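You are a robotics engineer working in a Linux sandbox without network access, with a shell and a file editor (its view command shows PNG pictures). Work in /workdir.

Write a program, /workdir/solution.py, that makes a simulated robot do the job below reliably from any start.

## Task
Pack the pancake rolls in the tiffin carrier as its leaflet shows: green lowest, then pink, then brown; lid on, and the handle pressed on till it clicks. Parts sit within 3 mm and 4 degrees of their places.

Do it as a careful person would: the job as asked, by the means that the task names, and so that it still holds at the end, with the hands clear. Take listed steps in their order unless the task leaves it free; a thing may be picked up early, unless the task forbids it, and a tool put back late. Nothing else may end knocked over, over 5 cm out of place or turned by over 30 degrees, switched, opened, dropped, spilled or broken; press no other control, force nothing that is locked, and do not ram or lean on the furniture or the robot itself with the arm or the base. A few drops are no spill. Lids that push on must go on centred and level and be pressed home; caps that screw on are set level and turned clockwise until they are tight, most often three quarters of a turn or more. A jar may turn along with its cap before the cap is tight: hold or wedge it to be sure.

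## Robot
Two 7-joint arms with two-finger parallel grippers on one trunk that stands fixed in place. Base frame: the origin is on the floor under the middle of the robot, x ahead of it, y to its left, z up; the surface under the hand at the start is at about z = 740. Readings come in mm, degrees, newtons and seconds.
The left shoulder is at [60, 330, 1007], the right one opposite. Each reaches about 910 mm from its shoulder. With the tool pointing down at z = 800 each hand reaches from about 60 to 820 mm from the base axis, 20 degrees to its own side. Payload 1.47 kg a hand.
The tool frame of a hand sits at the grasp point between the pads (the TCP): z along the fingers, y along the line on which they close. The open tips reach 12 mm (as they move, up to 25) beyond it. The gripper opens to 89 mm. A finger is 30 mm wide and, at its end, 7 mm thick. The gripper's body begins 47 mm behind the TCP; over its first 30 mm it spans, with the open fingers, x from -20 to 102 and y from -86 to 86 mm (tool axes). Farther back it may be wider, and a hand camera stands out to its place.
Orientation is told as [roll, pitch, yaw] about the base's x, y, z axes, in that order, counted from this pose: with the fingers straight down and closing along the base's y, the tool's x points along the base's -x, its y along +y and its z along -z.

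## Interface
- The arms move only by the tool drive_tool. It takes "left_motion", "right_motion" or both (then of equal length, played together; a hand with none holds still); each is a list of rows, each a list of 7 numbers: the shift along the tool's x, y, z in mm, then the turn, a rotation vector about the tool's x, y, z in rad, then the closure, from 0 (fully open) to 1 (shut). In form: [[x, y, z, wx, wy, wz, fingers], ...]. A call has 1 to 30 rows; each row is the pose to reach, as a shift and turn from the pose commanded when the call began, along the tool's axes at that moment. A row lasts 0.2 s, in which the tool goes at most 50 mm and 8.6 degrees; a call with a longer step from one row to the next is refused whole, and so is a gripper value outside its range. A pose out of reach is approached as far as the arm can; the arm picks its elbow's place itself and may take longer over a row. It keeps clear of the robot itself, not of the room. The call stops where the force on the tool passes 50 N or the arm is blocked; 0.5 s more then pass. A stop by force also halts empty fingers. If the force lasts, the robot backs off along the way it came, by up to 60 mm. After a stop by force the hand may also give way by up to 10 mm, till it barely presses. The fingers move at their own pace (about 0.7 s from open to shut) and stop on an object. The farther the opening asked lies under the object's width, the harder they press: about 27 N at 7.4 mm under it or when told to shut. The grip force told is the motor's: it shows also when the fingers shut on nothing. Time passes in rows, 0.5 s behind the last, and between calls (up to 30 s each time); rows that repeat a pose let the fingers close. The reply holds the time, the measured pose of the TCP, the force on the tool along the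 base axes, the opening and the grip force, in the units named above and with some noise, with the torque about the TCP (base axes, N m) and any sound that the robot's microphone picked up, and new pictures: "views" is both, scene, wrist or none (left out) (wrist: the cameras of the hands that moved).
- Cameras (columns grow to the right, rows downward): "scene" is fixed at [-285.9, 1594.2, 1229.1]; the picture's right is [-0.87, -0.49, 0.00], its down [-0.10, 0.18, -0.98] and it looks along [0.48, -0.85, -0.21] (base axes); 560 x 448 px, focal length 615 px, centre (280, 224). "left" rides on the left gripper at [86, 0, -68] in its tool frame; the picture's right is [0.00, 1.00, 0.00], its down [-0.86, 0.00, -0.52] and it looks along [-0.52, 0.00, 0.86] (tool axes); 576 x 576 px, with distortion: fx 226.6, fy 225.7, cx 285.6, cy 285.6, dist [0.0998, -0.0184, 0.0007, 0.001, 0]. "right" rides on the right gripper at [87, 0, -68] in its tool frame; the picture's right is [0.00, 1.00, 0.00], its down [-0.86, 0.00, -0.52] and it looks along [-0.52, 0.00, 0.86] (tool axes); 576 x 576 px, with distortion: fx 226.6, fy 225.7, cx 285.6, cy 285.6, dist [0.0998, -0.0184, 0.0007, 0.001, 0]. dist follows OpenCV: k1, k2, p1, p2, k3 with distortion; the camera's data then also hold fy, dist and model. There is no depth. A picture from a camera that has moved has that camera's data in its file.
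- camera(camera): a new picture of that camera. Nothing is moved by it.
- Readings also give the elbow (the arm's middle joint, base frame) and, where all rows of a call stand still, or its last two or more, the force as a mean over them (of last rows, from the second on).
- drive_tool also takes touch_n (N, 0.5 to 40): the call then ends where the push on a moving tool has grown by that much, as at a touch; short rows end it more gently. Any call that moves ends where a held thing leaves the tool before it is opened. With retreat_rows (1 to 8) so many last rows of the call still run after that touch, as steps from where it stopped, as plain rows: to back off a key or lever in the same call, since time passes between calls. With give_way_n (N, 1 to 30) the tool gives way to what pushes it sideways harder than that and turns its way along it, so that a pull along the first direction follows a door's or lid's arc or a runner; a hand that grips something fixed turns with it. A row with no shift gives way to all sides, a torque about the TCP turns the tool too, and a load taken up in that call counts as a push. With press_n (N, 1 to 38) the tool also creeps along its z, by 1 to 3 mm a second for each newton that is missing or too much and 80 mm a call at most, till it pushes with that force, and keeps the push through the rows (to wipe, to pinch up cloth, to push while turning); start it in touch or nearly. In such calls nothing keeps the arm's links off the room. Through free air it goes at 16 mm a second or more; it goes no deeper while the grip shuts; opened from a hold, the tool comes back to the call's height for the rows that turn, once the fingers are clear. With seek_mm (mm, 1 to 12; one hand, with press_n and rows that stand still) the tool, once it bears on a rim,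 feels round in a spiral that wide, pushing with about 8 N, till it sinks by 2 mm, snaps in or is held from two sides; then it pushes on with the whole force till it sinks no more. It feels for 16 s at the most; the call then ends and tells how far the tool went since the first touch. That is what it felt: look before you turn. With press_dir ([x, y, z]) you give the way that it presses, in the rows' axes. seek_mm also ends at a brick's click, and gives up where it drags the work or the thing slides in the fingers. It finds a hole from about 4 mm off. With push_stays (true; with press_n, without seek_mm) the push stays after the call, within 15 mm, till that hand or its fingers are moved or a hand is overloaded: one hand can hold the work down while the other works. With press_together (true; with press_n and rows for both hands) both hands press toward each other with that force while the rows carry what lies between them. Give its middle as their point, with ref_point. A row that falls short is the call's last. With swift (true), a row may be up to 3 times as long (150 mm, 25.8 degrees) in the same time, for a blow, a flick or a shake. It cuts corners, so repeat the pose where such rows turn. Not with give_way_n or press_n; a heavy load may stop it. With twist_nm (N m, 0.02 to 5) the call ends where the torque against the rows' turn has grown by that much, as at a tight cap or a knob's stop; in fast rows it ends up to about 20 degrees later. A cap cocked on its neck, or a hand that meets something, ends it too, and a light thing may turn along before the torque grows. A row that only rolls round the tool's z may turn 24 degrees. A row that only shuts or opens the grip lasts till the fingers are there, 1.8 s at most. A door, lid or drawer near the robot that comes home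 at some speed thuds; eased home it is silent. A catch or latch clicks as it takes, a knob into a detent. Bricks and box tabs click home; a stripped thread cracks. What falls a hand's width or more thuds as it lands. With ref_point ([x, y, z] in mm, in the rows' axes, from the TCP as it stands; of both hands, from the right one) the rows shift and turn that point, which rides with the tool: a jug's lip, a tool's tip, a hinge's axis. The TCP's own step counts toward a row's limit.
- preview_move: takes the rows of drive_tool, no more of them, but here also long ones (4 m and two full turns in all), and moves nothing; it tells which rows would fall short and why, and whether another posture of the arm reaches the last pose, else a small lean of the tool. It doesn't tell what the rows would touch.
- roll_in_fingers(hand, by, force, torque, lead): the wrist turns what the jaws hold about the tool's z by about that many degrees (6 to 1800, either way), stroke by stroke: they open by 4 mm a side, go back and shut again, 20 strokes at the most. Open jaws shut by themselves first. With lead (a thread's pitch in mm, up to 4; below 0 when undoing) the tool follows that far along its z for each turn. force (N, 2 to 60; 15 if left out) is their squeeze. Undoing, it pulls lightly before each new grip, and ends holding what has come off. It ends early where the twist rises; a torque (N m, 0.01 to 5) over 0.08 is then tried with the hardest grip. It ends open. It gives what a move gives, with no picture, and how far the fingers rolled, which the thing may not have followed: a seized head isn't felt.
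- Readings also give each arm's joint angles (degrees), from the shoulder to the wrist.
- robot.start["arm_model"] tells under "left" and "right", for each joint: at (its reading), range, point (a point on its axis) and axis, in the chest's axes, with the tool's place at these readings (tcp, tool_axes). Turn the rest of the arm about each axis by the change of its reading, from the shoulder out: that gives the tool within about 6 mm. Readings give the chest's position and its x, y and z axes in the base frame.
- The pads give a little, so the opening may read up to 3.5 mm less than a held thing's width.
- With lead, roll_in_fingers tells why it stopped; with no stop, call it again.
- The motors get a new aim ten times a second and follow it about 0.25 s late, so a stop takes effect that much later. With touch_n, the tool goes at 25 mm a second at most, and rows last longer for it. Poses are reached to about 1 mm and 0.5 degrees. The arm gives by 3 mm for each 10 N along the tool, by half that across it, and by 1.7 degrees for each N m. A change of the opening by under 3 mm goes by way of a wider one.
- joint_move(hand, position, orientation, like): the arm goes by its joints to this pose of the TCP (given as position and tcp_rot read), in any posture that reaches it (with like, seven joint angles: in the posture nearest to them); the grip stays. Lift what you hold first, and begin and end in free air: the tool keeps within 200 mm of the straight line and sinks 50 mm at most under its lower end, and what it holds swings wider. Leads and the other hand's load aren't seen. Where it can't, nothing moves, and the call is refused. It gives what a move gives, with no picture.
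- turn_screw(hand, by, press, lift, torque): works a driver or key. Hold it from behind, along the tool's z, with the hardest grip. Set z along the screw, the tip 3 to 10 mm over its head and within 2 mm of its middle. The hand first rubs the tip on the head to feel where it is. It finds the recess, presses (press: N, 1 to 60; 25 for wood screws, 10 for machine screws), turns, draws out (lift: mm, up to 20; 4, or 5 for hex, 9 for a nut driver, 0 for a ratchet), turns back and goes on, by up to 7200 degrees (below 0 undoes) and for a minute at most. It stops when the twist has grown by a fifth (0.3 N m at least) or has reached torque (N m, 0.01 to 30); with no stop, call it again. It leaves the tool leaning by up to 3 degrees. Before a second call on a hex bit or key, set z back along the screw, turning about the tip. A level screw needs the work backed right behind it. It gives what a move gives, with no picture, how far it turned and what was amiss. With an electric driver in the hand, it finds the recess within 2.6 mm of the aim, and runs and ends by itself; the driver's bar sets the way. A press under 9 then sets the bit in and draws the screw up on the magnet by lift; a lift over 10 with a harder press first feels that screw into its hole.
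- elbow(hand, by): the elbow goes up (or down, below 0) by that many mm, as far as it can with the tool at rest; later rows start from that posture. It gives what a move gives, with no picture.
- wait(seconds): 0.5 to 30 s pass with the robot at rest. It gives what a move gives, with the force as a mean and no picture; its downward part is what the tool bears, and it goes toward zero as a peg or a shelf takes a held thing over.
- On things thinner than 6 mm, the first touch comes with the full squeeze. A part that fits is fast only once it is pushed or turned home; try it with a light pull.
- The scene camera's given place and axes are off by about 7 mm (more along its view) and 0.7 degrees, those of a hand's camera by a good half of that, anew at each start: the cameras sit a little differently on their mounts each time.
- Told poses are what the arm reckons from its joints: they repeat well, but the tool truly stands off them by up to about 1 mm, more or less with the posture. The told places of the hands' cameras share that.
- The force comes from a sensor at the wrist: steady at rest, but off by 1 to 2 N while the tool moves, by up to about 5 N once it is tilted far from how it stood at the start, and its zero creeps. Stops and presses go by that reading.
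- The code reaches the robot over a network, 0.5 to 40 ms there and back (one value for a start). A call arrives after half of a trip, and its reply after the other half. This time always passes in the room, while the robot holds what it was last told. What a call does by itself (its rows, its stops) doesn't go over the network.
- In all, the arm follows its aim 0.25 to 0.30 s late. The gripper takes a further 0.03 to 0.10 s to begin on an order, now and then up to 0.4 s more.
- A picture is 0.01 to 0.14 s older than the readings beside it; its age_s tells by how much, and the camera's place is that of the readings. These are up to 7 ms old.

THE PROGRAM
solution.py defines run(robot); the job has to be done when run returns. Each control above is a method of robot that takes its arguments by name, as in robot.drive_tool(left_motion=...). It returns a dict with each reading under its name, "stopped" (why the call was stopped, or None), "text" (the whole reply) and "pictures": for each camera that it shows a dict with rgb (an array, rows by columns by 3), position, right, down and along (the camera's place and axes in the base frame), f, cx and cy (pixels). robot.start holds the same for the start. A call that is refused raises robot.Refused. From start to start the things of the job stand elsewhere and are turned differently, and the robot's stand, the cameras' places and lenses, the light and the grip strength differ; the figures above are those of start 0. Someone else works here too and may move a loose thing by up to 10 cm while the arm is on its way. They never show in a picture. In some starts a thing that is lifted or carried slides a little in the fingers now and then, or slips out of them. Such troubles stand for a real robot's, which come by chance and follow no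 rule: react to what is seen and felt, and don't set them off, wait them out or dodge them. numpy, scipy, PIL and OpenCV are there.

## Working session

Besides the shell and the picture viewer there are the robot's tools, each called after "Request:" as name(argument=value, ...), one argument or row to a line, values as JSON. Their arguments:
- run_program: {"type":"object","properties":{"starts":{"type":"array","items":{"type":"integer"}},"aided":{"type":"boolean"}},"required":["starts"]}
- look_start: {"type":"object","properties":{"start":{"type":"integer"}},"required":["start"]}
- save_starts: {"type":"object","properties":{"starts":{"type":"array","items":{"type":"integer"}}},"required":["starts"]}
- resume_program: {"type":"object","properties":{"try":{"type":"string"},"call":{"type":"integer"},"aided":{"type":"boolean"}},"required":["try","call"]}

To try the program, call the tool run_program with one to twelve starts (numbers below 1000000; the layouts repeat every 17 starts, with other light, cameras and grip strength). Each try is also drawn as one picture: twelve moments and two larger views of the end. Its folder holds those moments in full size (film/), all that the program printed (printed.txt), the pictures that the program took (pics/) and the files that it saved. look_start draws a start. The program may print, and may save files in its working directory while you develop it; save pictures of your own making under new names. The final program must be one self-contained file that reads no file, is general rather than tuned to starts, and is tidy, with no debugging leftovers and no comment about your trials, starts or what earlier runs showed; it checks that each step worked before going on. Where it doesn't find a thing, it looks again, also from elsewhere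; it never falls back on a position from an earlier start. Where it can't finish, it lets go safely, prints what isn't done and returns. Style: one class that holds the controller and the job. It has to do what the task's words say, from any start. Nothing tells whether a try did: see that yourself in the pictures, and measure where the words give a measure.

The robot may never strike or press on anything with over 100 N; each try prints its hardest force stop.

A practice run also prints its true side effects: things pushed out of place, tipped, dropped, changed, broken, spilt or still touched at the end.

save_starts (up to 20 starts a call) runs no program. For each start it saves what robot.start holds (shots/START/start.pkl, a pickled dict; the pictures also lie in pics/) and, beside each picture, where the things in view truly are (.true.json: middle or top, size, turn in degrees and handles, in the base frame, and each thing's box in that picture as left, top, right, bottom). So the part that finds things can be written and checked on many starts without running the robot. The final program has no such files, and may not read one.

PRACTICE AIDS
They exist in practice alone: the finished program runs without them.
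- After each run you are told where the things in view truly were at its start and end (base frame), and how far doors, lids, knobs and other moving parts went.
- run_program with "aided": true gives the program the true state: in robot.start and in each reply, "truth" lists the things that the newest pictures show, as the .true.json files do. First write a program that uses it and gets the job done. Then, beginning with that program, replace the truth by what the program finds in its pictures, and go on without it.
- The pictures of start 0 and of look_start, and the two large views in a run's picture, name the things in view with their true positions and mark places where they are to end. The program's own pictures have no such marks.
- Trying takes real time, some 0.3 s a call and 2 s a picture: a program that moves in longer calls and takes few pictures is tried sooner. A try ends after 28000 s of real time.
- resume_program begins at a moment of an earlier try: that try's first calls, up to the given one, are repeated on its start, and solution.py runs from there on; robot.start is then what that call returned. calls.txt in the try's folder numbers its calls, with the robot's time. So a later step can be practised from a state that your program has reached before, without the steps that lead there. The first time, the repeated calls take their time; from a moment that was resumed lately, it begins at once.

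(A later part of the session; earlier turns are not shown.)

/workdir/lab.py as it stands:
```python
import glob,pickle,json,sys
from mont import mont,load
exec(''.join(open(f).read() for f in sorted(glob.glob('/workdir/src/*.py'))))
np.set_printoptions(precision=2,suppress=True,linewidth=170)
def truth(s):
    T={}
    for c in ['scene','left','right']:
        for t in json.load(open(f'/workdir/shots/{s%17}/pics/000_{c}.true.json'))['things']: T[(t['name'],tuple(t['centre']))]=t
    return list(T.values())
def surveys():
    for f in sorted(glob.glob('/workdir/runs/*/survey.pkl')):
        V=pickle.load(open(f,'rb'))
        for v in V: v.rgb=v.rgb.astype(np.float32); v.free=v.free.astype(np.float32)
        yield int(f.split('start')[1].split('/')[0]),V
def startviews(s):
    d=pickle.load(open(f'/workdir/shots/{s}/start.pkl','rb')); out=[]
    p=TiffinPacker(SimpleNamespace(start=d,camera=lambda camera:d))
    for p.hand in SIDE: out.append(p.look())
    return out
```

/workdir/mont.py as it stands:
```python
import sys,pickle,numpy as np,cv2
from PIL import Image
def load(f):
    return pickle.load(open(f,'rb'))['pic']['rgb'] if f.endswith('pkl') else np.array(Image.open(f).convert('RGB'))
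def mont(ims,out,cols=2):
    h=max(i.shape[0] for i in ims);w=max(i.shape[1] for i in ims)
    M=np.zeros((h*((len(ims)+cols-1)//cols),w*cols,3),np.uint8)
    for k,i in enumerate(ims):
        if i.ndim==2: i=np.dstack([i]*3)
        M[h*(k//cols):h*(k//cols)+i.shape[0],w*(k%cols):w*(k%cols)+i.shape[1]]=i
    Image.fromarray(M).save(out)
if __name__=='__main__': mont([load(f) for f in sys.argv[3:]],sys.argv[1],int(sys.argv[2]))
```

```bash
cd /workdir && python -c "
from lab import *
for s in range(17):
    print('start',s)
    for t in sorted(truth(s),key=lambda t:t['name']):
        if 'napkin' in t['name']: continue
        print('  ',t['name'][:14],t['centre'],t['yaw'],t['tilt'],t['foot_top_z'],end=';')
    print()
" | sed 's/  */ /g' | head -60; cat exp.py | head -80
```

```text
start 0
 brown pancake [687.0, -423.0, 752.0] 39.0 0 [740.0, 764.0]; brown pancake [619.0, 88.0, 752.0] -96.0 0 [740.0, 764.0]; brown pancake [587.0, -305.0, 756.0] -20.0 0 [744.0, 768.0]; carrier frame [485.0, 60.0, 830.0] -86.0 0 [740.0, 920.0]; carrier handle [728.0, -220.0, 778.0] -90.0 0 [744.0, 812.0]; enamel lid [717.0, 460.0, 762.0] -90.0 0 [744.0, 780.0]; enamel tin [543.0, 280.0, 766.0] -135.0 0 [744.0, 789.0]; enamel tin [543.0, 460.0, 766.0] -135.0 0 [744.0, 789.0]; enamel tin [717.0, 280.0, 766.0] -135.0 0 [744.0, 789.0]; green pancake [745.0, 44.0, 752.0] 74.0 0 [740.0, 764.0]; green pancake [579.0, -120.0, 756.0] 148.0 0 [744.0, 768.0]; green pancake [325.0, -117.0, 752.0] 90.0 0 [740.0, 764.0]; pink pancake r [518.0, -206.0, 756.0] -161.0 0 [744.0, 768.0]; pink pancake r [424.0, -350.0, 752.0] -21.0 0 [740.0, 764.0]; pink pancake r [651.0, -218.0, 756.0] -77.0 0 [744.0, 768.0]; white parts tr [618.0, -220.0, 746.0] -90.0 0 [740.0, 752.0];
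start 1
 brown pancake [411.0, -93.0, 752.0] 49.0 0 [740.0, 764.0]; brown pancake [476.0, 35.0, 752.0] 137.0 0 [740.0, 764.0]; brown pancake [404.0, -312.0, 752.0] 0.0 0 [740.0, 764.0]; carrier frame [652.0, 112.0, 830.0] -96.0 0 [740.0, 920.0]; carrier handle [719.0, -108.0, 778.0] -79.0 0 [744.0, 812.0]; enamel lid [767.0, 510.0, 762.0] -90.0 0 [744.0, 780.0]; enamel tin [593.0, 330.0, 766.0] -135.0 0 [744.0, 789.0]; enamel tin [593.0, 510.0, 766.0] -135.0 0 [744.0, 789.0]; enamel tin [767.0, 330.0, 766.0] -135.0 0 [744.0, 789.0]; green pancake [494.0, 121.0, 752.0] -23.0 0 [740.0, 764.0]; green pancake [559.0, -262.0, 756.0] -27.0 0 [744.0, 768.0]; green pancake [776.0, 116.0, 752.0] 63.0 0 [740.0, 764.0]; pink pancake r [628.0, -51.0, 756.0] 68.0 0 [744.0, 768.0]; pink pancake r [648.0, -153.0, 756.0] -108.0 0 [744.0, 768.0]; pink pancake r [765.0, -297.0, 756.0] 9.0 0 [744.0, 768.0]; white parts tr [668.0, -170.0, 746.0] -90.0 0 [740.0, 752.0];
start 2
 brown pancake [375.0, -230.0, 752.0] -177.0 0 [740.0, 764.0]; brown pancake [444.0, 76.0, 752.0] 18.0 0 [740.0, 764.0]; brown pancake [557.0, -273.0, 756.0] 52.0 0 [744.0, 768.0]; carrier frame [587.0, 65.0, 830.0] 87.0 0 [740.0, 920.0]; carrier handle [728.0, -220.0, 778.0] -90.0 0 [744.0, 812.0]; enamel lid [717.0, 460.0, 762.0] -90.0 0 [744.0, 780.0]; enamel tin [543.0, 280.0, 766.0] -135.0 0 [744.0, 789.0]; enamel tin [543.0, 460.0, 766.0] -135.0 0 [744.0, 789.0]; enamel tin [717.0, 280.0, 766.0] -135.0 0 [744.0, 789.0]; green pancake [729.0, 53.0, 752.0] -135.0 0 [740.0, 764.0]; green pancake [444.0, -393.0, 752.0] 90.0 0 [740.0, 764.0]; green pancake [624.0, -235.0, 756.0] -86.0 0 [744.0, 768.0]; pink pancake r [542.0, -181.0, 756.0] 126.0 0 [744.0, 768.0]; pink pancake r [396.0, -7.0, 752.0] 15.0 0 [740.0, 764.0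]; pink pancake r [600.0, -458.0, 752.0] -84.0 0 [740.0, 764.0]; white parts tr [618.0, -220.0, 746.0] -90.0 0 [740.0, 752.0];
start 3
 brown pancake [518.0, -220.0, 756.0] -1.0 0 [744.0, 768.0]; brown pancake [622.0, -106.0, 756.0] -99.0 0 [744.0, 768.0]; brown pancake [564.0, -313.0, 756.0] -87.0 0 [744.0, 768.0]; carrier frame [614.0, 63.0, 830.0] -8.0 0 [740.0, 920.0]; carrier handle [735.0, -227.0, 778.0] 77.0 0 [744.0, 812.0]; enamel lid [717.0, 460.0, 762.0] -90.0 0 [744.0, 780.0]; enamel tin [543.0, 280.0, 766.0] -135.0 0 [744.0, 789.0]; enamel tin [543.0, 460.0, 766.0] -135.0 0 [744.0, 789.0]; enamel tin [717.0, 280.0, 766.0] -135.0 0 [744.0, 789.0]; green pancake [449.0, 105.0, 752.0] -123.0 0 [740.0, 764.0]; green pancake [390.0, -179.0, 752.0] -52.0 0 [740.0, 764.0]; green pancake [363.0, -354.0, 752.0] -145.0 0 [740.0, 764.0]; pink pancake r [399.0, 11.0, 752.0] -156.0 0 [740.0, 764.0]; pink pancake r [706.0, -447.0, 752.0] 160.0 0 [740.0, 764.0]; pink pancake r [520.0, -130.0, 756.0] -121.0 0 [744.0, 768.0]; white parts tr [618.0, -220.0, 746.0] -90.0 0 [740.0, 752.0];
start 4
 brown pancake [497.0, -102.0, 752.0] -94.0 0 [740.0, 764.0]; brown pancake [769.0, 113.0, 752.0] 80.0 0 [740.0, 764.0]; brown pancake [474.0, -246.0, 752.0] -13.0 0 [740.0, 764.0]; carrier frame [655.0, 120.0, 830.0] -90.0 0 [740.0, 920.0]; carrier handle [778.0, -170.0, 778.0] -90.0 0 [744.0, 812.0]; enamel lid [767.0, 511.0, 762.0] -90.0 0 [744.0, 780.0]; enamel tin [593.0, 331.0, 766.0] -135.0 0 [744.0, 789.0]; enamel tin [593.0, 511.0, 766.0] -135.0 0 [744.0, 789.0]; enamel tin [767.0, 331.0, 766.0] -135.0 0 [744.0, 789.0]; green pancake [493.0, 91.0, 752.0] -89.0 0 [740.0, 764.0]; green pancake [582.0, -213.0, 756.0] 63.0 0 [744.0, 768.0]; green pancake [598.0, -91.0, 756.0] -40.0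 0 [744.0, 768.0]; pink pancake r [517.0, -404.0, 752.0] -176.0 0 [740.0, 764.0]; pink pancake r [568.0, -284.0, 756.0] 0.0 0 [744.0, 768.0]; pink pancake r [674.0, -234.0, 756.0] -42.0 0 [744.0, 768.0]; white parts tr [668.0, -170.0, 746.0] -90.0 0 [740.0, 752.0];
start 5
 brown pancake [587.0, -126.0, 756.0] -99.0 0 [744.0, 768.0]; brown pancake [784.0, 41.0, 752.0] -3.0 0 [740.0, 764.0]; brown pancake [675.0, -255.0, 756.0] 3.0 0 [744.0, 768.0]; carrier frame [638.0, 110.0, 830.0] -87.0 0 [740.0, 920.0]; carrier handle [721.0, -97.0, 778.0] -145.0 0 [744.0, 812.0]; enamel lid [767.0, 510.0, 762.0] -90.0 0 [744.0, 780.0]; enamel tin [593.0, 330.0, 766.0] -135.0 0 [744.0, 789.0]; enamel tin [593.0, 510.0, 766.0] -135.0 0 [744.0, 789.0]; enamel tin [767.0, 330.0, 766.0] -135.0 0 [744.0, 789.0]; green pancake [568.0, -56.0, 756.0] -3.0 0 [744.0, 768.0]; green pancake [478.0, -198.0, 752.0] -38.0 0 [740.0, 764.0]; green pancake [635.0, -356.0, 752.0] -5.0 0 [740.0, 764.0]; pink pancake r [434.0, -5.0, 752.0] 86.0 0 [740.0, 764.0]; pink pancake r [568.0, -249.0, 756.0] -94.0 0 [744.0, 768.0]; pink pancake r [675.0, -198.0, 756.0] 2.0 0 [744.0, 768.0]; red parts tray [680.0, 420.0, 746.0] -90.0 0 [740.0, 752.0];
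start 6
 brown pancake [423.0, -141.0, 752.0] 171.0 0 [740.0, 764.0]; brown pancake [621.0, 102.0, 752.0] -107.0 0 [740.0, 764.0]; brown pancake [511.0, -279.0, 756.0] 69.0 0 [744.0, 768.0]; carrier frame [448.0, 41.0, 830.0] -3.0 0 [740.0, 920.0]; carrier handle [326.0, -260.0, 774.0] 43.0 0 [740.0, 808.0]; enamel lid [734.0, 463.0, 762.0] -89.0 0 [744.0, 780.0]; enamel tin [564.0, 279.0, 766.0] -134.0 0 [744.0, 789.0]; enamel tin [560.0, 459.0, 766.0] -134.0 0 [744.0, 789.0]; enamel tin [738.0, 283.0, 766.0] -134.0 0 [744.0, 789.0]; green pancake [604.0, -259.0, 756.0] 121.0 0 [744.0, 768.0]; green pancake [517.0, -195.0, 756.0] -147.0 0 [744.0, 768.0]; green pancake [653.0, -182.0, 756.0] -3.0 0 [744.0, 768.0]; pink pancake r [626.0, -105.0, 756.0] -62.0 0 [744.0, 768.0]; pink pancake r [655.0, -474.0, 752.0] -75.0 0 [740.0, 764.0]; pink pancake r [697.0, 80.0, 752.0] -120.0 0 [740.0, 764.0]; white parts tr [618.0, -220.0, 746.0] -90.0 0 [740.0, 752.0];
start 7
 brown pancake [421.0, -8.0, 752.0] -70.0 0 [740.0, 764.0]; brown pancake [607.0, -35.0, 756.0] -12.0 0 [744.0, 768.0]; brown pancake [728.0, -288.0, 756.0] 152.0 0 [744.0, 768.0]; carrier frame [657.0, 108.0, 830.0] -89.0 0 [740.0, 920.0]; carrier handle [785.0, -77.0, 776.0] -76.0 1 [740.0, 813.0]; enamel lid [767.0, 510.0, 762.0] -90.0 0 [744.0, 780.0]; enamel tin [593.0, 330.0, 766.0] -135.0 0 [744.0, 789.0]; enamel tin [593.0, 510.0, 766.0] -135.0 0 [744.0, 789.0]; enamel tin [767.0, 330.0, 766.0] -135.0 0 [744.0, 789.0]; green pancake [509.0, 108.0, 752.0] -101.0 0 [740.0, 764.0]; green pancake [578.0, -394.0, 752.0] -95.0 0 [740.0, 764.0]; green pancake [624.0, -128.0, 756.0] -122.0 0 [744.0, 768.0]; pink pancake r [801.0, -226.0, 756.0] 96.0 0 [744.0, 768.0]; pink pancake r [365.0, -110.0, 752.0] 125.0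 0 [740.0, 764.0]; pink pancake r [675.0, -198.0, 756.0] 2.0 0 [744.0, 768.0]; white parts tr [668.0, -170.0, 746.0] -90.0 0 [740.0, 752.0];
start 8
 brown pancake [542.0, -415.0, 752.0] 128.0 0 [740.0, 764.0]; brown pancake [640.0, -95.0, 756.0] 158.0 0 [744.0, 768.0]; brown pancake [654.0, -245.0, 756.0] 165.0 0 [744.0, 768.0]; carrier frame [609.0, 61.0, 830.0] -84.0 0 [740.0, 920.0]; carrier handle [728.0, -220.0, 778.0] -90.0 0 [744.0, 812.0]; enamel lid [717.0, 460.0, 762.0] -90.0 0 [744.0, 780.0]; enamel tin [543.0, 280.0, 766.0] -135.0 0 [744.0, 789.0]; enamel tin [543.0, 460.0, 766.0] -135.0 0 [744.0, 789.0]; enamel tin [717.0, 280.0, 766.0] -135.0 0 [744.0, 789.0]; green pancake [725.0, 33.0, 752.0] -105.0 0 [740.0, 764.0]; green pancake [367.0, -233.0, 752.0] 36.0 0 [740.0, 764.0]; green pancake [523.0, -238.0, 756.0] -25.0 0 [744.0, 768.0]; pink pancake r [542.0, -111.0, 756.0] -179.0 0 [744.0, 768.0]; pink pancake r [630.0, -350.0, 756.0] -25.0 0 [744.0, 768.0]; pink pancake r [456.0, 11.0, 752.0] 72.0 0 [740.0, 764.0]; white parts tr [618.0, -220.0, 746.0] -90.0 0 [740.0, 752.0];
start 9
 brown pancake [423.0, -68.0, 752.0] -17.0 0 [740.0, 764.0]; brown pancake [578.0, -320.0, 756.0] 111.0 0 [744.0, 768.0]; brown pancake [697.0, -311.0, 756.0] -156.0 0 [744.0, 768.0]; carrier frame [680.0, 54.0, 830.0] -19.0 0 [740.0, 920.0]; carrier handle [730.0, -171.0, 778.0] -93.0 0 [744.0, 812.0]; enamel lid [717.0, 460.0, 762.0] -90.0 0 [744.0, 780.0]; enamel tin [543.0, 280.0, 766.0] -135.0 0 [744.0, 789.0]; enamel tin [543.0, 460.0, 766.0] -135.0 0 [744.0, 789.0]; enamel tin [717.0, 280.0, 766.0] -135.0 0 [744.0, 789.0]; green pancake [505.0, -298.0, 756.0] -97.0 0 [744.0, 768.0]; green pancake [382.0, -154.0, 752.0] 89.0 0 [740.0, 764.0]; green pancake [645.0, -207.0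, 756.0] 154.0 0 [744.0, 768.0]; pink pancake r [518.0, -163.0, 756.0] -2.0 0 [744.0, 768.0]; pink pancake r [351.0, -252.0, 752.0] -120.0 0 [740.0, 764.0]; pink pancake r [579.0, -467.0, 752.0] 44.0 0 [740.0, 764.0]; white parts tr [618.0, -220.0, 746.0] -90.0 0 [740.0, 752.0];
start 10
 brown pancake [568.0, -220.0, 756.0] -1.0 0 [744.0, 768.0]; brown pancake [765.0, -153.0, 756.0] 50.0 0 [744.0, 768.0]; brown pancake [585.0, -357.0, 756.0] 3.0 0 [744.0, 768.0]; carrier frame [723.0, 63.0, 830.0] 94.0 0 [740.0, 920.0]; carrier handle [763.0, -336.0, 776.0] -103.0 1 [740.0, 813.0]; enamel lid [767.0, 460.0, 762.0] -90.0 0 [744.0, 780.0]; enamel tin [593.0, 280.0, 766.0] -135.0 0 [744.0, 789.0]; enamel tin [593.0, 460.0, 766.0] -135.0 0 [744.0, 789.0]; enamel tin [767.0, 280.0, 766.0] -135.0 0 [744.0, 789.0]; green pancake [568.0, -106.0, 756.0] -3.0 0 [744.0, 768.0]; green pancake [562.0, -292.0, 756.0] 132.0 0 [744.0, 768.0]; green pancake [675.0, -191.0, 756.0] 1.0 0 [744.0, 768.0]; pink pancake r [495.0, 68.0, 752.0] -85.0 0 [740.0, 764.0]; pink pancake r [457.0, -214.0, 752.0] 84.0 0 [740.0, 764.0]; pink pancake r [676.0, -287.0, 756.0] -139.0 0 [744.0, 768.0]; white parts tr [668.0, -220.0, 746.0] -90.0 0 [740.0, 752.0];
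start 11
 brown pancake [385.0, -231.0, 752.0] 116.0 0 [740.0, 764.0]; brown pancake [739.0, 119.0, 752.0] -22.0 0 [740.0, 764.0]; brown pancake [584.0, -45.0, 752.0] 0.0 0 [740.0, 764.0]; carrier frame [608.0, 70.0, 830.0] -90.0 0 [740.0, 920.0]; carrier handle [745.0, -62.0, 776.0] -107.0 1 [740.0, 813.0]; enamel lid [717.0, 460.0, 762.0] -90.0 0 [744.0, 780.0]; enamel tin [543.0, 280.0, 766.0] -135.0 0 [744.0, 789.0]; enamel tin [543.0, 460.0, 766.0] -135.0 0 [744.0, 789.0]; enamel tin [717.0, 280.0, 766.0] -135.0 0 [744.0, 789.0]; green pancake [497.0, -138.0, 756.0] 51.0 0 [744.0, 768.0]; green pancake [710.0, -319.0, 756.0] -74.0 0 [744.0, 768.0]; green pancake [641.0, -182.0, 756.0] 147.0 0 [744.0, 768.0]; pink pancake r [401.0, 26.0, 752.0] -163.0 0 [740.0, 764.0]; pink pancake r [554.0, -312.0, 756.0] 35.0 0 [744.0, 768.0]; pink pancake r [625.0, -248.0, 756.0] 2.0 0 [744.0, 768.0]; white parts tr [618.0, -220.0, 746.0] -90.0 0 [740.0, 752.0];
start 12
 brown pancake [411.0, -197.0, 752.0] -78.0 0 [740.0, 764.0]; brown pancake [621.0, -182.0, 756.0] 90.0 0 [744.0, 768.0]; brown pancake [611.0, -333.0, 756.0] 44.0 0 [744.0, 768.0]; carrier frame [608.0, 70.0, 830.0] -90.0 0 [740.0, 920.0]; carrier handle [730.0, -212.0, 778.0] -90.0 0 [744.0, 812.0]; enamel lid [717.0, 460.0, 762.0] -90.0 0 [744.0, 780.0]; enamel tin [543.0, 280.0, 766.0] -135.0 0 [744.0, 789.0]; enamel tin [543.0, 460.0, 766.0] -135.0 0 [744.0, 789.0]; enamel tin [717.0, 280.0, 766.0] -135.0 0 [744.0, 789.0]; green pancake [546.0, -123.0, 756.0] 14.0 0 [744.0, 768.0]; green pancake [407.0, -110.0, 752.0] -19.0 0 [740.0, 764.0]; green pancake [347.0, -352.0, 752.0] -111.0 0 [740.0, 764.0]; pink pancake r [537.0, -224.0, 756.0] 109.0 0 [744.0, 768.0]; pink pancake r [476.0, -445.0, 752.0] 67.0 0 [740.0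, 764.0]; pink pancake r [461.0, 81.0, 752.0] -118.0 0 [740.0, 764.0]; white parts tr [620.0, -212.0, 746.0] -90.0 0 [740.0, 752.0];
start 13
 brown pancake [475.0, -503.0, 752.0] -177.0 0 [740.0, 764.0]; brown pancake [715.0, -281.0, 756.0] 88.0 0 [744.0, 768.0]; brown pancake [626.0, -363.0, 756.0] 65.0 0 [744.0, 768.0]; carrier frame [416.0, -36.0, 830.0] -95.0 0 [740.0, 920.0]; carrier handle [659.0, -75.0, 774.0] 16.0 0 [740.0, 808.0]; enamel lid [717.0, 360.0, 762.0] -90.0 0 [744.0, 780.0]; enamel tin [543.0, 180.0, 766.0] -135.0 0 [744.0, 789.0]; enamel tin [543.0, 360.0, 766.0] -135.0 0 [744.0, 789.0]; enamel tin [717.0, 180.0, 766.0] -135.0 0 [744.0, 789.0]; green pancake [721.0, -380.0, 756.0] 82.0 0 [744.0, 768.0]; green pancake [516.0, -342.0, 756.0] 86.0 0 [744.0, 768.0]; green pancake [521.0, -251.0, 756.0] -73.0 0 [744.0, 768.0]; pink pancake r [535.0, -168.0, 756.0] -180.0 0 [744.0, 768.0]; pink pancake r [518.0, -425.0, 756.0] -1.0 0 [744.0, 768.0]; pink pancake r [651.0, -195.0, 756.0] -108.0 0 [744.0, 768.0]; white parts tr [619.0, -312.0, 746.0] -91.0 0 [740.0, 752.0];
start 14
 brown pancake [640.0, -125.0, 756.0] 47.0 0 [744.0, 768.0]; brown pancake [742.0, 85.0, 752.0] 137.0 0 [740.0, 764.0]; brown pancake [617.0, -347.0, 756.0] 23.0 0 [744.0, 768.0]; carrier frame [595.0, 41.0, 830.0] -90.0 0 [740.0, 920.0]; carrier handle [728.0, -220.0, 778.0] -90.0 0 [744.0, 812.0]; enamel lid [717.0, 460.0, 762.0] -90.0 0 [744.0, 780.0]; enamel tin [543.0, 280.0, 766.0] -135.0 0 [744.0, 789.0]; enamel tin [543.0, 460.0, 766.0] -135.0 0 [744.0, 789.0]; enamel tin [717.0, 280.0, 766.0] -135.0 0 [744.0, 789.0]; green pancake [364.0, -66.0, 752.0] 170.0 0 [740.0, 764.0]; green pancake [444.0, -255.0, 752.0] 93.0 0 [740.0, 764.0]; green pancake [625.0, -191.0, 756.0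] 1.0 0 [744.0, 768.0]; pink pancake r [525.0, -206.0, 756.0] 40.0 0 [744.0, 768.0]; pink pancake r [517.0, -293.0, 756.0] -77.0 0 [744.0, 768.0]; pink pancake r [435.0, 55.0, 752.0] -55.0 0 [740.0, 764.0]; white parts tr [618.0, -220.0, 746.0] -90.0 0 [740.0, 752.0];
start 15
 brown pancake [783.0, 28.0, 752.0] 33.0 0 [740.0, 764.0]; brown pancake [532.0, -45.0, 752.0] -55.0 0 [740.0, 764.0]; brown pancake [447.0, -218.0, 752.0] 101.0 0 [740.0, 764.0]; carrier frame [655.0, 6.0, 830.0] -89.0 0 [740.0, 920.0]; carrier handle [755.0, -183.0, 776.0] -88.0 1 [740.0, 813.0]; enamel lid [767.0, 410.0, 762.0] -90.0 0 [744.0, 780.0]; enamel tin [593.0, 230.0, 766.0] -135.0 0 [744.0, 789.0]; enamel tin [593.0, 410.0, 766.0] -135.0 0 [744.0, 789.0]; enamel tin [767.0, 230.0, 766.0] -135.0 0 [744.0, 789.0]; green pancake [556.0, -315.0, 756.0] 63.0 0 [744.0, 768.0]; green pancake [443.0, -112.0, 752.0] -141.0 0 [740.0, 764.0]; green pancake [624.0, -226.0, 756.0] 180.0 0 [744.0, 768.0]; pink pancake r [454.0, -446.0, 752.0] 158.0 0 [740.0, 764.0]; pink pancake r [651.0, -145.0, 756.0] -40.0 0 [744.0, 768.0]; pink pancake r [673.0, -398.0, 756.0] -148.0 0 [744.0, 768.0]; red parts tray [680.0, 320.0, 746.0] -90.0 0 [740.0, 752.0];
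start 16
 brown pancake [710.0, -321.0, 756.0] -59.0 0 [744.0, 768.0]; brown pancake [467.0, -161.0, 752.0] 102.0 0 [740.0, 764.0]; brown pancake [585.0, -441.0, 752.0] -148.0 0 [740.0, 764.0]; carrier frame [744.0, 51.0, 830.0] 178.0 0 [740.0, 920.0]; carrier handle [778.0, -220.0, 778.0] -90.0 0 [744.0, 812.0]; enamel lid [737.0, 466.0, 762.0] -84.0 0 [744.0, 780.0]; enamel tin [582.0, 270.0, 766.0] -129.0 0 [744.0, 789.0]; enamel tin [564.0, 449.0, 766.0] -129.0 0 [744.0, 789.0]; enamel tin [755.0, 287.0, 766.0] -129.0 0 [744.0, 789.0]; green pancake [504.0, 90.0, 752.0] 104.0 0 [740.0, 764.0]; green pancake [563.0, 5.0, 752.0] -23.0 0 [740.0, 764.0]; green pancake [671.0, -155.0, 756.0] -174.0 0 [744.0, 768.0]; pink pancake r [568.0, -163.0, 756.0] -2.0 0 [744.0, 768.0]; pink pancake r [570.0, -291.0, 756.0] 91.0 0 [744.0, 768.0]; pink pancake r [700.0, -244.0, 756.0] -159.0 0 [744.0, 768.0]; white parts tr [668.0, -220.0, 746.0] -90.0 0 [740.0, 752.0];
import numpy as np, cv2, pickle
from scipy.spatial.transform import Rotation as Rot
R0=np.diag([-1.,1.,-1.])
def rot(roll=0,pitch=0,yaw=0): return Rot.from_euler('xyz',[roll,pitch,yaw],degrees=True).as_matrix()@R0
class B:
    def __init__(s,robot):
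        s.r=robot; s.last=robot.start; s.cmd={}; s.grip={}; s.n=0; s.truth={}
        for h in('left','right'):
            s.cmd[h]=s.pose(h); s.grip[h]=0. if s.last[h+'_grip_force']<1 else 1.
    def pose(s,h): return np.array(s.last[h+'_position'],float),rot(*s.last[h+'_tcp_rot'])
    def move(s,h,p=None,R=None,g=None,step=45,astep=8,hold=0,**kw):
        p0,Q=s.cmd[h]
        p=p0 if p is None else np.array(p,float); R=Q if R is None else R
        if g is not None: s.grip[h]=g
        rv=Rot.from_matrix(Q.T@R).as_rotvec()
        n=int(max(1,np.ceil(np.linalg.norm(p-p0)/step),np.ceil(np.degrees(np.linalg.norm(rv))/astep)))
        P=[(p0+(p-p0)*i/n,Q@Rot.from_rotvec(rv*i/n).as_matrix()) for i in range(1,n+1)]+[(p,R)]*hold
        for k in range(0,len(P),30):
            a,A=s.cmd[h]
            rows=[[*map(float,A.T@(q-a)),*map(float,Rot.from_matrix(A.T@M).as_rotvec()),float(s.grip[h])] for q,M in P[k:k+30]]
            s.last=s.r.drive_tool(**{h+'_motion':rows},**kw)
            s.cmd[h]=P[k:k+30][-1]
            if s.last['stopped'] or np.linalg.norm(s.pose(h)[0]-s.cmd[h][0])>4 or 'press_n' in kw:
                s.cmd[h]=s.pose(h); break
        return s.last
    def show(s,h,tag=''):
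        L=s.last
        print(tag,'t',L['time'],L[h+'_position'],L[h+'_tcp_rot'],'F',L[h+'_ft_force'],'w',L[h+'_grip_width'],L[h+'_grip_force'],[l[:150] for l in L['text'].split(chr(10)) if not l.startswith(('left_','right_','left joints','right joints','chest','time','truth'))] or '')
    def pic(s,h,name):
        r=s.r.camera(camera=h); p=r['pictures'][h]
        pickle.dump(dict(pic=p,truth=r.get('truth'),pose=s.pose(h) if h!='scene' else None,w=s.last.get(h+'_grip_width')),open(f'{name}.pkl','wb'))
        return r
def ax(d): d=np.radians(d); return np.array([np.cos(d),np.sin(d),0])
Z=np.array([0,0,1.])
def tip(w): return np.sqrt(55**2-(w/2-9)**2)-29.8
def G(w): return 1-w/89
def att(az,th=0,ph=0): return Rot.from_euler('ZXY',[az+180,ph,th],degrees=True).as_matrix()@R0
def tr(b,*names):
    for t in b.r.camera(camera='scene')['truth']:
        if any(n in t['name'] for n in names): print('    ',t['name'],t['centre'],t['yaw'],t['tilt'],t['foot_top_z'])
def tin(b,c,foot,n):
    h='left'; F=np.array([485,60,0.])
    R=att(45,15); g=np.array([*c,789-24])+69.5*ax(135)-R[:,2]*tip(3)
    b.move(h,g+Z*70,R,g=G(24),hold=1); b.pic(h,n+'a'); b.move(h,g,step=20,hold=1); b.move(h,g=1,hold=2); b.show(h,'grip')
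    b.move(h,g+Z*40,step=10); b.move(h,g+Z*200,step=30,hold=2); b.show(h,'lift'); b.pic(h,n+'b'); tr(b,'tin')
    R=att(94,15); g=F+Z*(foot+21)+69.5*ax(184)-R[:,2]*tip(3)
    b.move(h,g+Z*(944-foot),R,step=30); b.move(h,g+Z*(890-foot),step=15,hold=2); b.pic(h,n+'c'); tr(b,'tin')
    b.move(h,g+Z*(872-foot),step=5,touch_n=5); b.show(h,'in'); b.pic(h,n+'d')
    b.move(h,g-Z*8,step=5,touch_n=5); b.show(h,'down'); print(g); tr(b,'tin','frame')
    b.move(h,g=G(18),hold=1); b.move(h,g+Z*(944-foot)); tr(b,'tin','frame')

def tr(b,*names,near=(485,60)):
    print('    ',[(t['name'][:12],*map(int,t['centre']),int(t['yaw']),t['tilt'],*map(int,t['foot_top_z'])) for t in b.r.camera(camera=b.eye)['truth'] if np.hypot(*(np.array(t['centre'][:2])-near[:2]))<70 and 'tray' not in t['name']])
def roll(b,h,c,az,bed,ph,foot,n,w=25.8,sh=2,th=25):
    b.eye=h
    R=att(az,th,ph); c=np.array(c,float); g=c-R[:,2]*(tip(27)-2)
    b.move(h,[*g[:2],970],R,g=G(42)); b.move(h,g+Z*40); b.move(h,g,step=15,hold=1)
    b.move(h,g=G(w),hold=2); b.show(h,'grip')
    b.move(h,[*g[:2],970],step=30,hold=2); b.show(h,'up'); b.pic(h,n+'a'); tr(b,near=c)
    R=att(4,th,ph); c=np.array([485,58,foot+4+12+3.])+ax(93)*(42-sh)*bed; g=c-R[:,2]*(tip(27)-2)
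    b.move(h,[*g[:2],970],R); b.move(h,g+Z*45-ax(93)*bed*10,step=25,hold=1)
    b.move(h,g-Z*5,step=3,touch_n=2); b.show(h,'down'); print(g.round(1)); b.pic(h,n+'b'); tr(b)
    b.move(h,g=G(31),hold=1); tr(b); b.move(h,b.cmd[h][0]-R[:,2]*40,step=10); tr(b); b.move(h,[*g[:2],970])
```

View /workdir/start0/pics/000_scene.png

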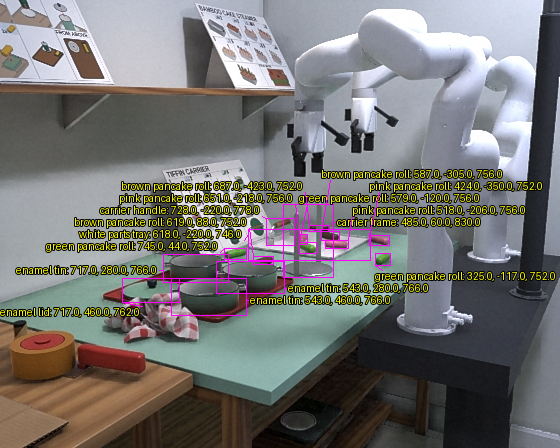

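```bash
cd /workdir && python -c "
from lab import *
for s,V in surveys():
    if s==1: mont([v.rgb.astype(np.uint8) for v in V[0:12:2]],'/tmp/a.png',3)
"
```

```text
(no output)
```

View /tmp/a.png

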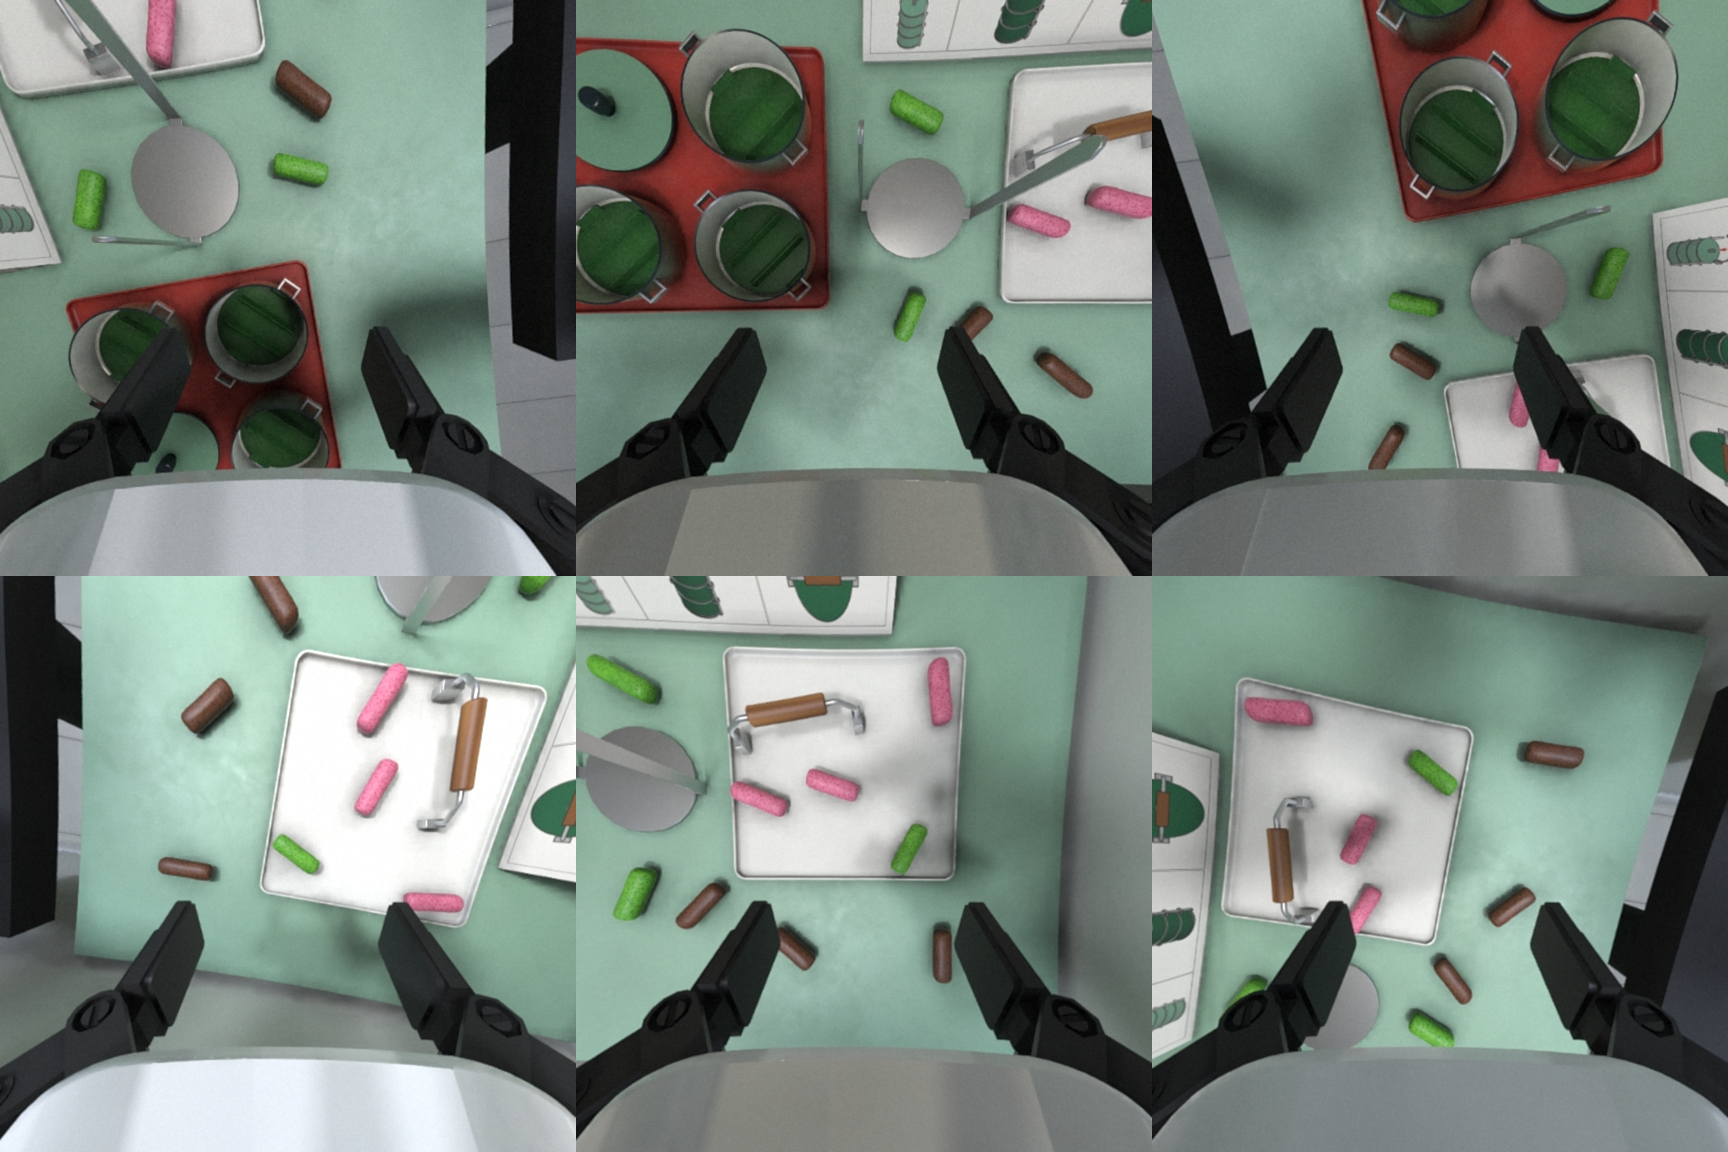

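```bash
cd /workdir && python mont.py /tmp/a.png 3 runs/007_start0/{t2a,t2c,t2d,l3,h1,h3}.pkl && python mont.py /tmp/b.png 3 runs/006_start0/{aa,ab,cb}.pkl runs/005_start0/{t1c,r0,r1}.pkl; ls runs/00[3-6]_start0/*.pkl | wc -l; cat runs/007_start0/calls.txt | head -20
```

```text
68
1 3.0 s drive_tool
2 6.0 s drive_tool
3 8.9 s drive_tool
4 11.9 s drive_tool
5 13.9 s drive_tool
6 13.9 s camera
7 15.5 s drive_tool
8 17.1 s drive_tool
9 18.4 s drive_tool
10 20.6 s drive_tool
11 20.6 s camera
12 20.7 s camera
13 23.2 s drive_tool
14 25.0 s drive_tool
15 25.0 s camera
16 25.1 s camera
17 26.4 s drive_tool
18 26.5 s camera
19 32.6 s drive_tool
20 32.7 s camera
```

View /tmp/a.png

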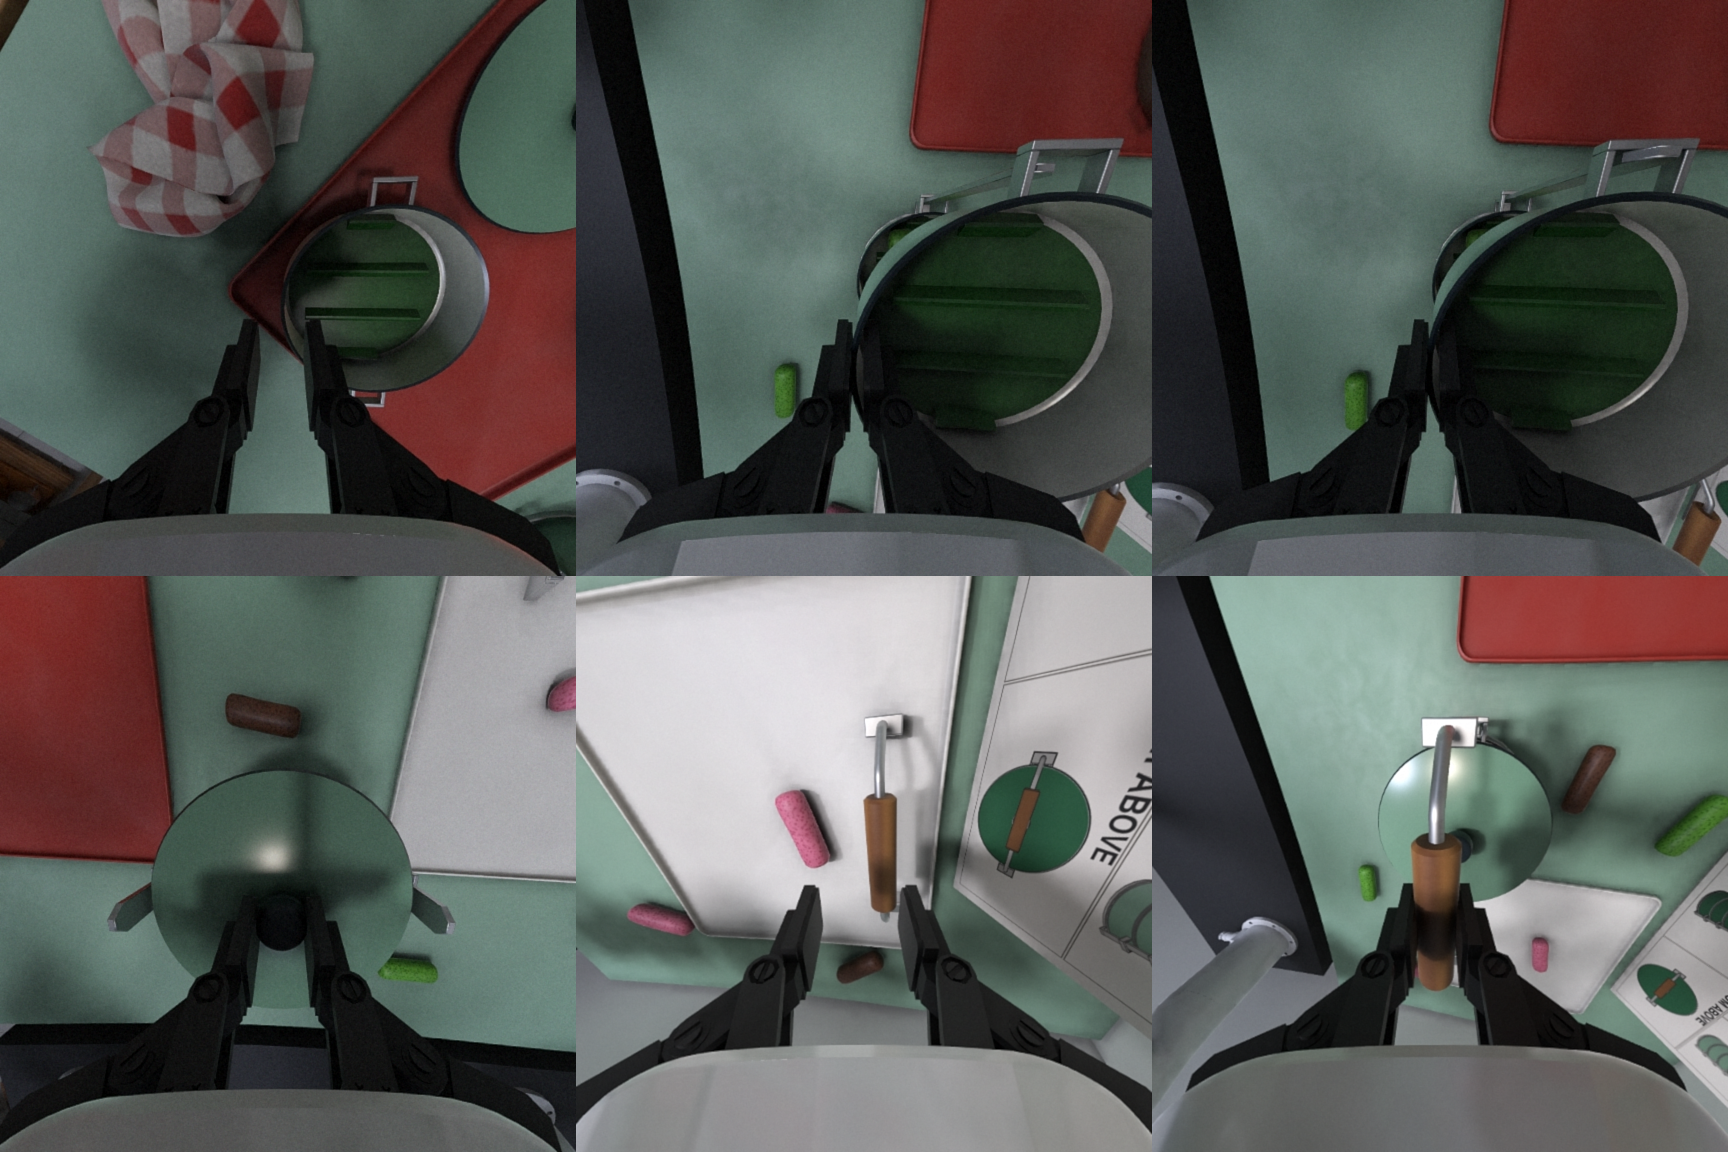

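View /tmp/b.png

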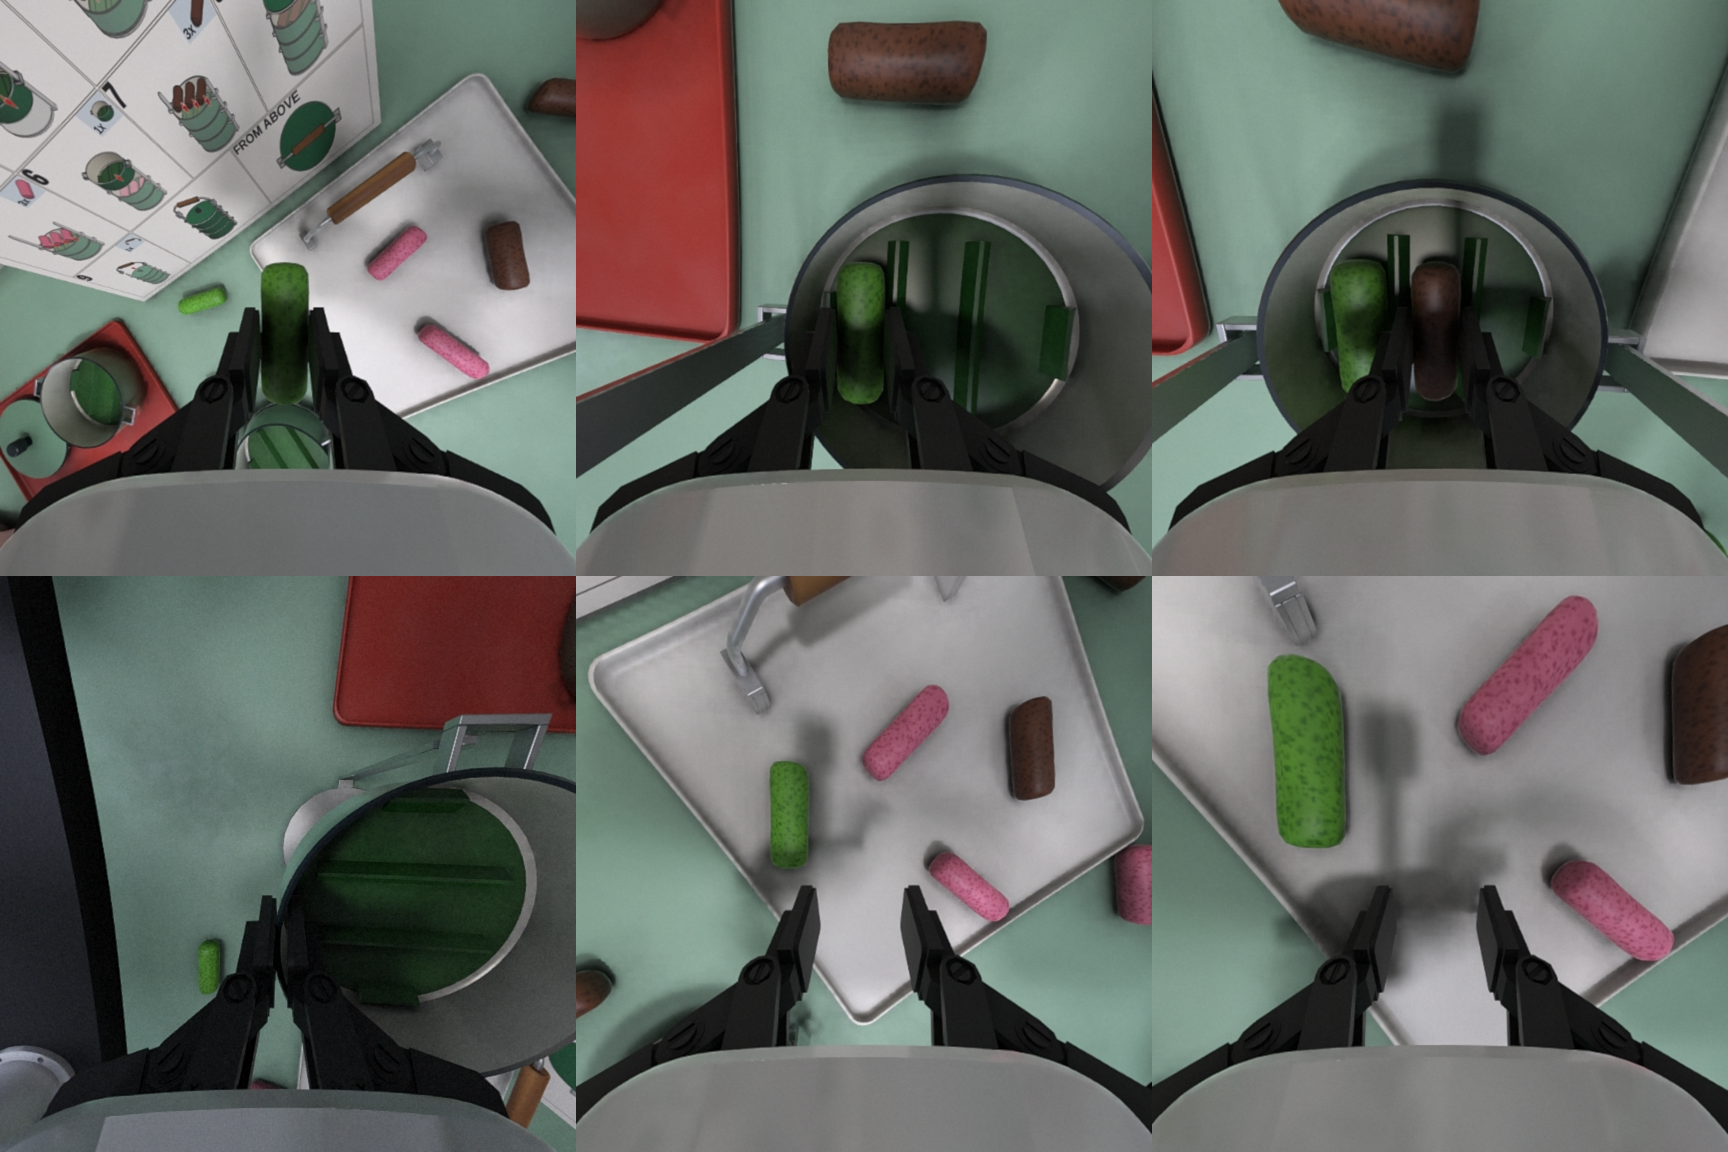

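```bash
cd /workdir && ls runs/007_start0/pics | head -8; cat runs/007_start0/pics/$(ls runs/007_start0/pics | grep json | sed -n 5p); df -h . | tail -1; du -sh runs; python -c "
import pickle
d=pickle.load(open('runs/007_start0/h1.pkl','rb')); print({k:v for k,v in d['pic'].items() if k!='rgb'}); print(d['truth'][:2])
import cv2,scipy,numpy,sys; print(cv2.__version__,scipy.__version__,numpy.__version__,sys.version)"
python - <<'E'
import sys; sys.path.insert(0,'/workdir')
from mont import *
import glob
ims=[]
for f in ['h0','h1','h2','h3','l0','f1']:
    ims.append(load(f'/workdir/runs/003_start0/{f}.pkl'))
mont(ims,'/tmp/a.png',3)
E
```

```text
137_right.json
137_right.png
138_right.json
138_right.png
143_right.json
143_right.png
144_right.json
144_right.png
{"position": [531.2, 48.9, 872.9], "right": [0.0704, -0.9627, 0.2613], "down": [-0.9882, -0.0315, 0.1498], "along": [-0.1361, -0.2688, -0.9536], "f": 226.6, "cx": 285.6, "cy": 285.6, "fy": 225.7, "dist": [0.0998, -0.0184, 0.0007, 0.001, 0], "model": "radial", "age_s": 0.031}/dev/vda        252G  1.8G   80G   3% /
333M	runs
{'position': array([ 742.4, -135.8,  941.5]), 'right': array([ 0.984 , -0.0766, -0.161 ]), 'down': array([ 0.017 , -0.8585,  0.5125]), 'along': array([-0.1775, -0.507 , -0.8435]), 'f': 226.6, 'cx': 285.6, 'cy': 285.6, 'fy': 225.7, 'dist': array([ 0.0998, -0.0184,  0.0007,  0.001 ,  0.    ]), 'model': 'radial', 'age_s': 0.027}
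[{'name': 'carrier frame', 'centre': [485.0, 59.0, 830.0], 'size': [165.0, 140.0, 180.0], 'yaw': -87.0, 'tilt': 0, 'foot_top_z': [740.0, 920.0]}, {'name': 'enamel tin', 'centre': [484.0, 57.0, 767.0], 'size': [175.0, 143.0, 45.0], 'yaw': -88.0, 'tilt': 0, 'foot_top_z': [745.0, 790.0]}]
4.12.0 1.16.1 2.3.5 3.13.15 (main, Aug  5 2026, 12:25:43) [GCC 15.3.0]
```

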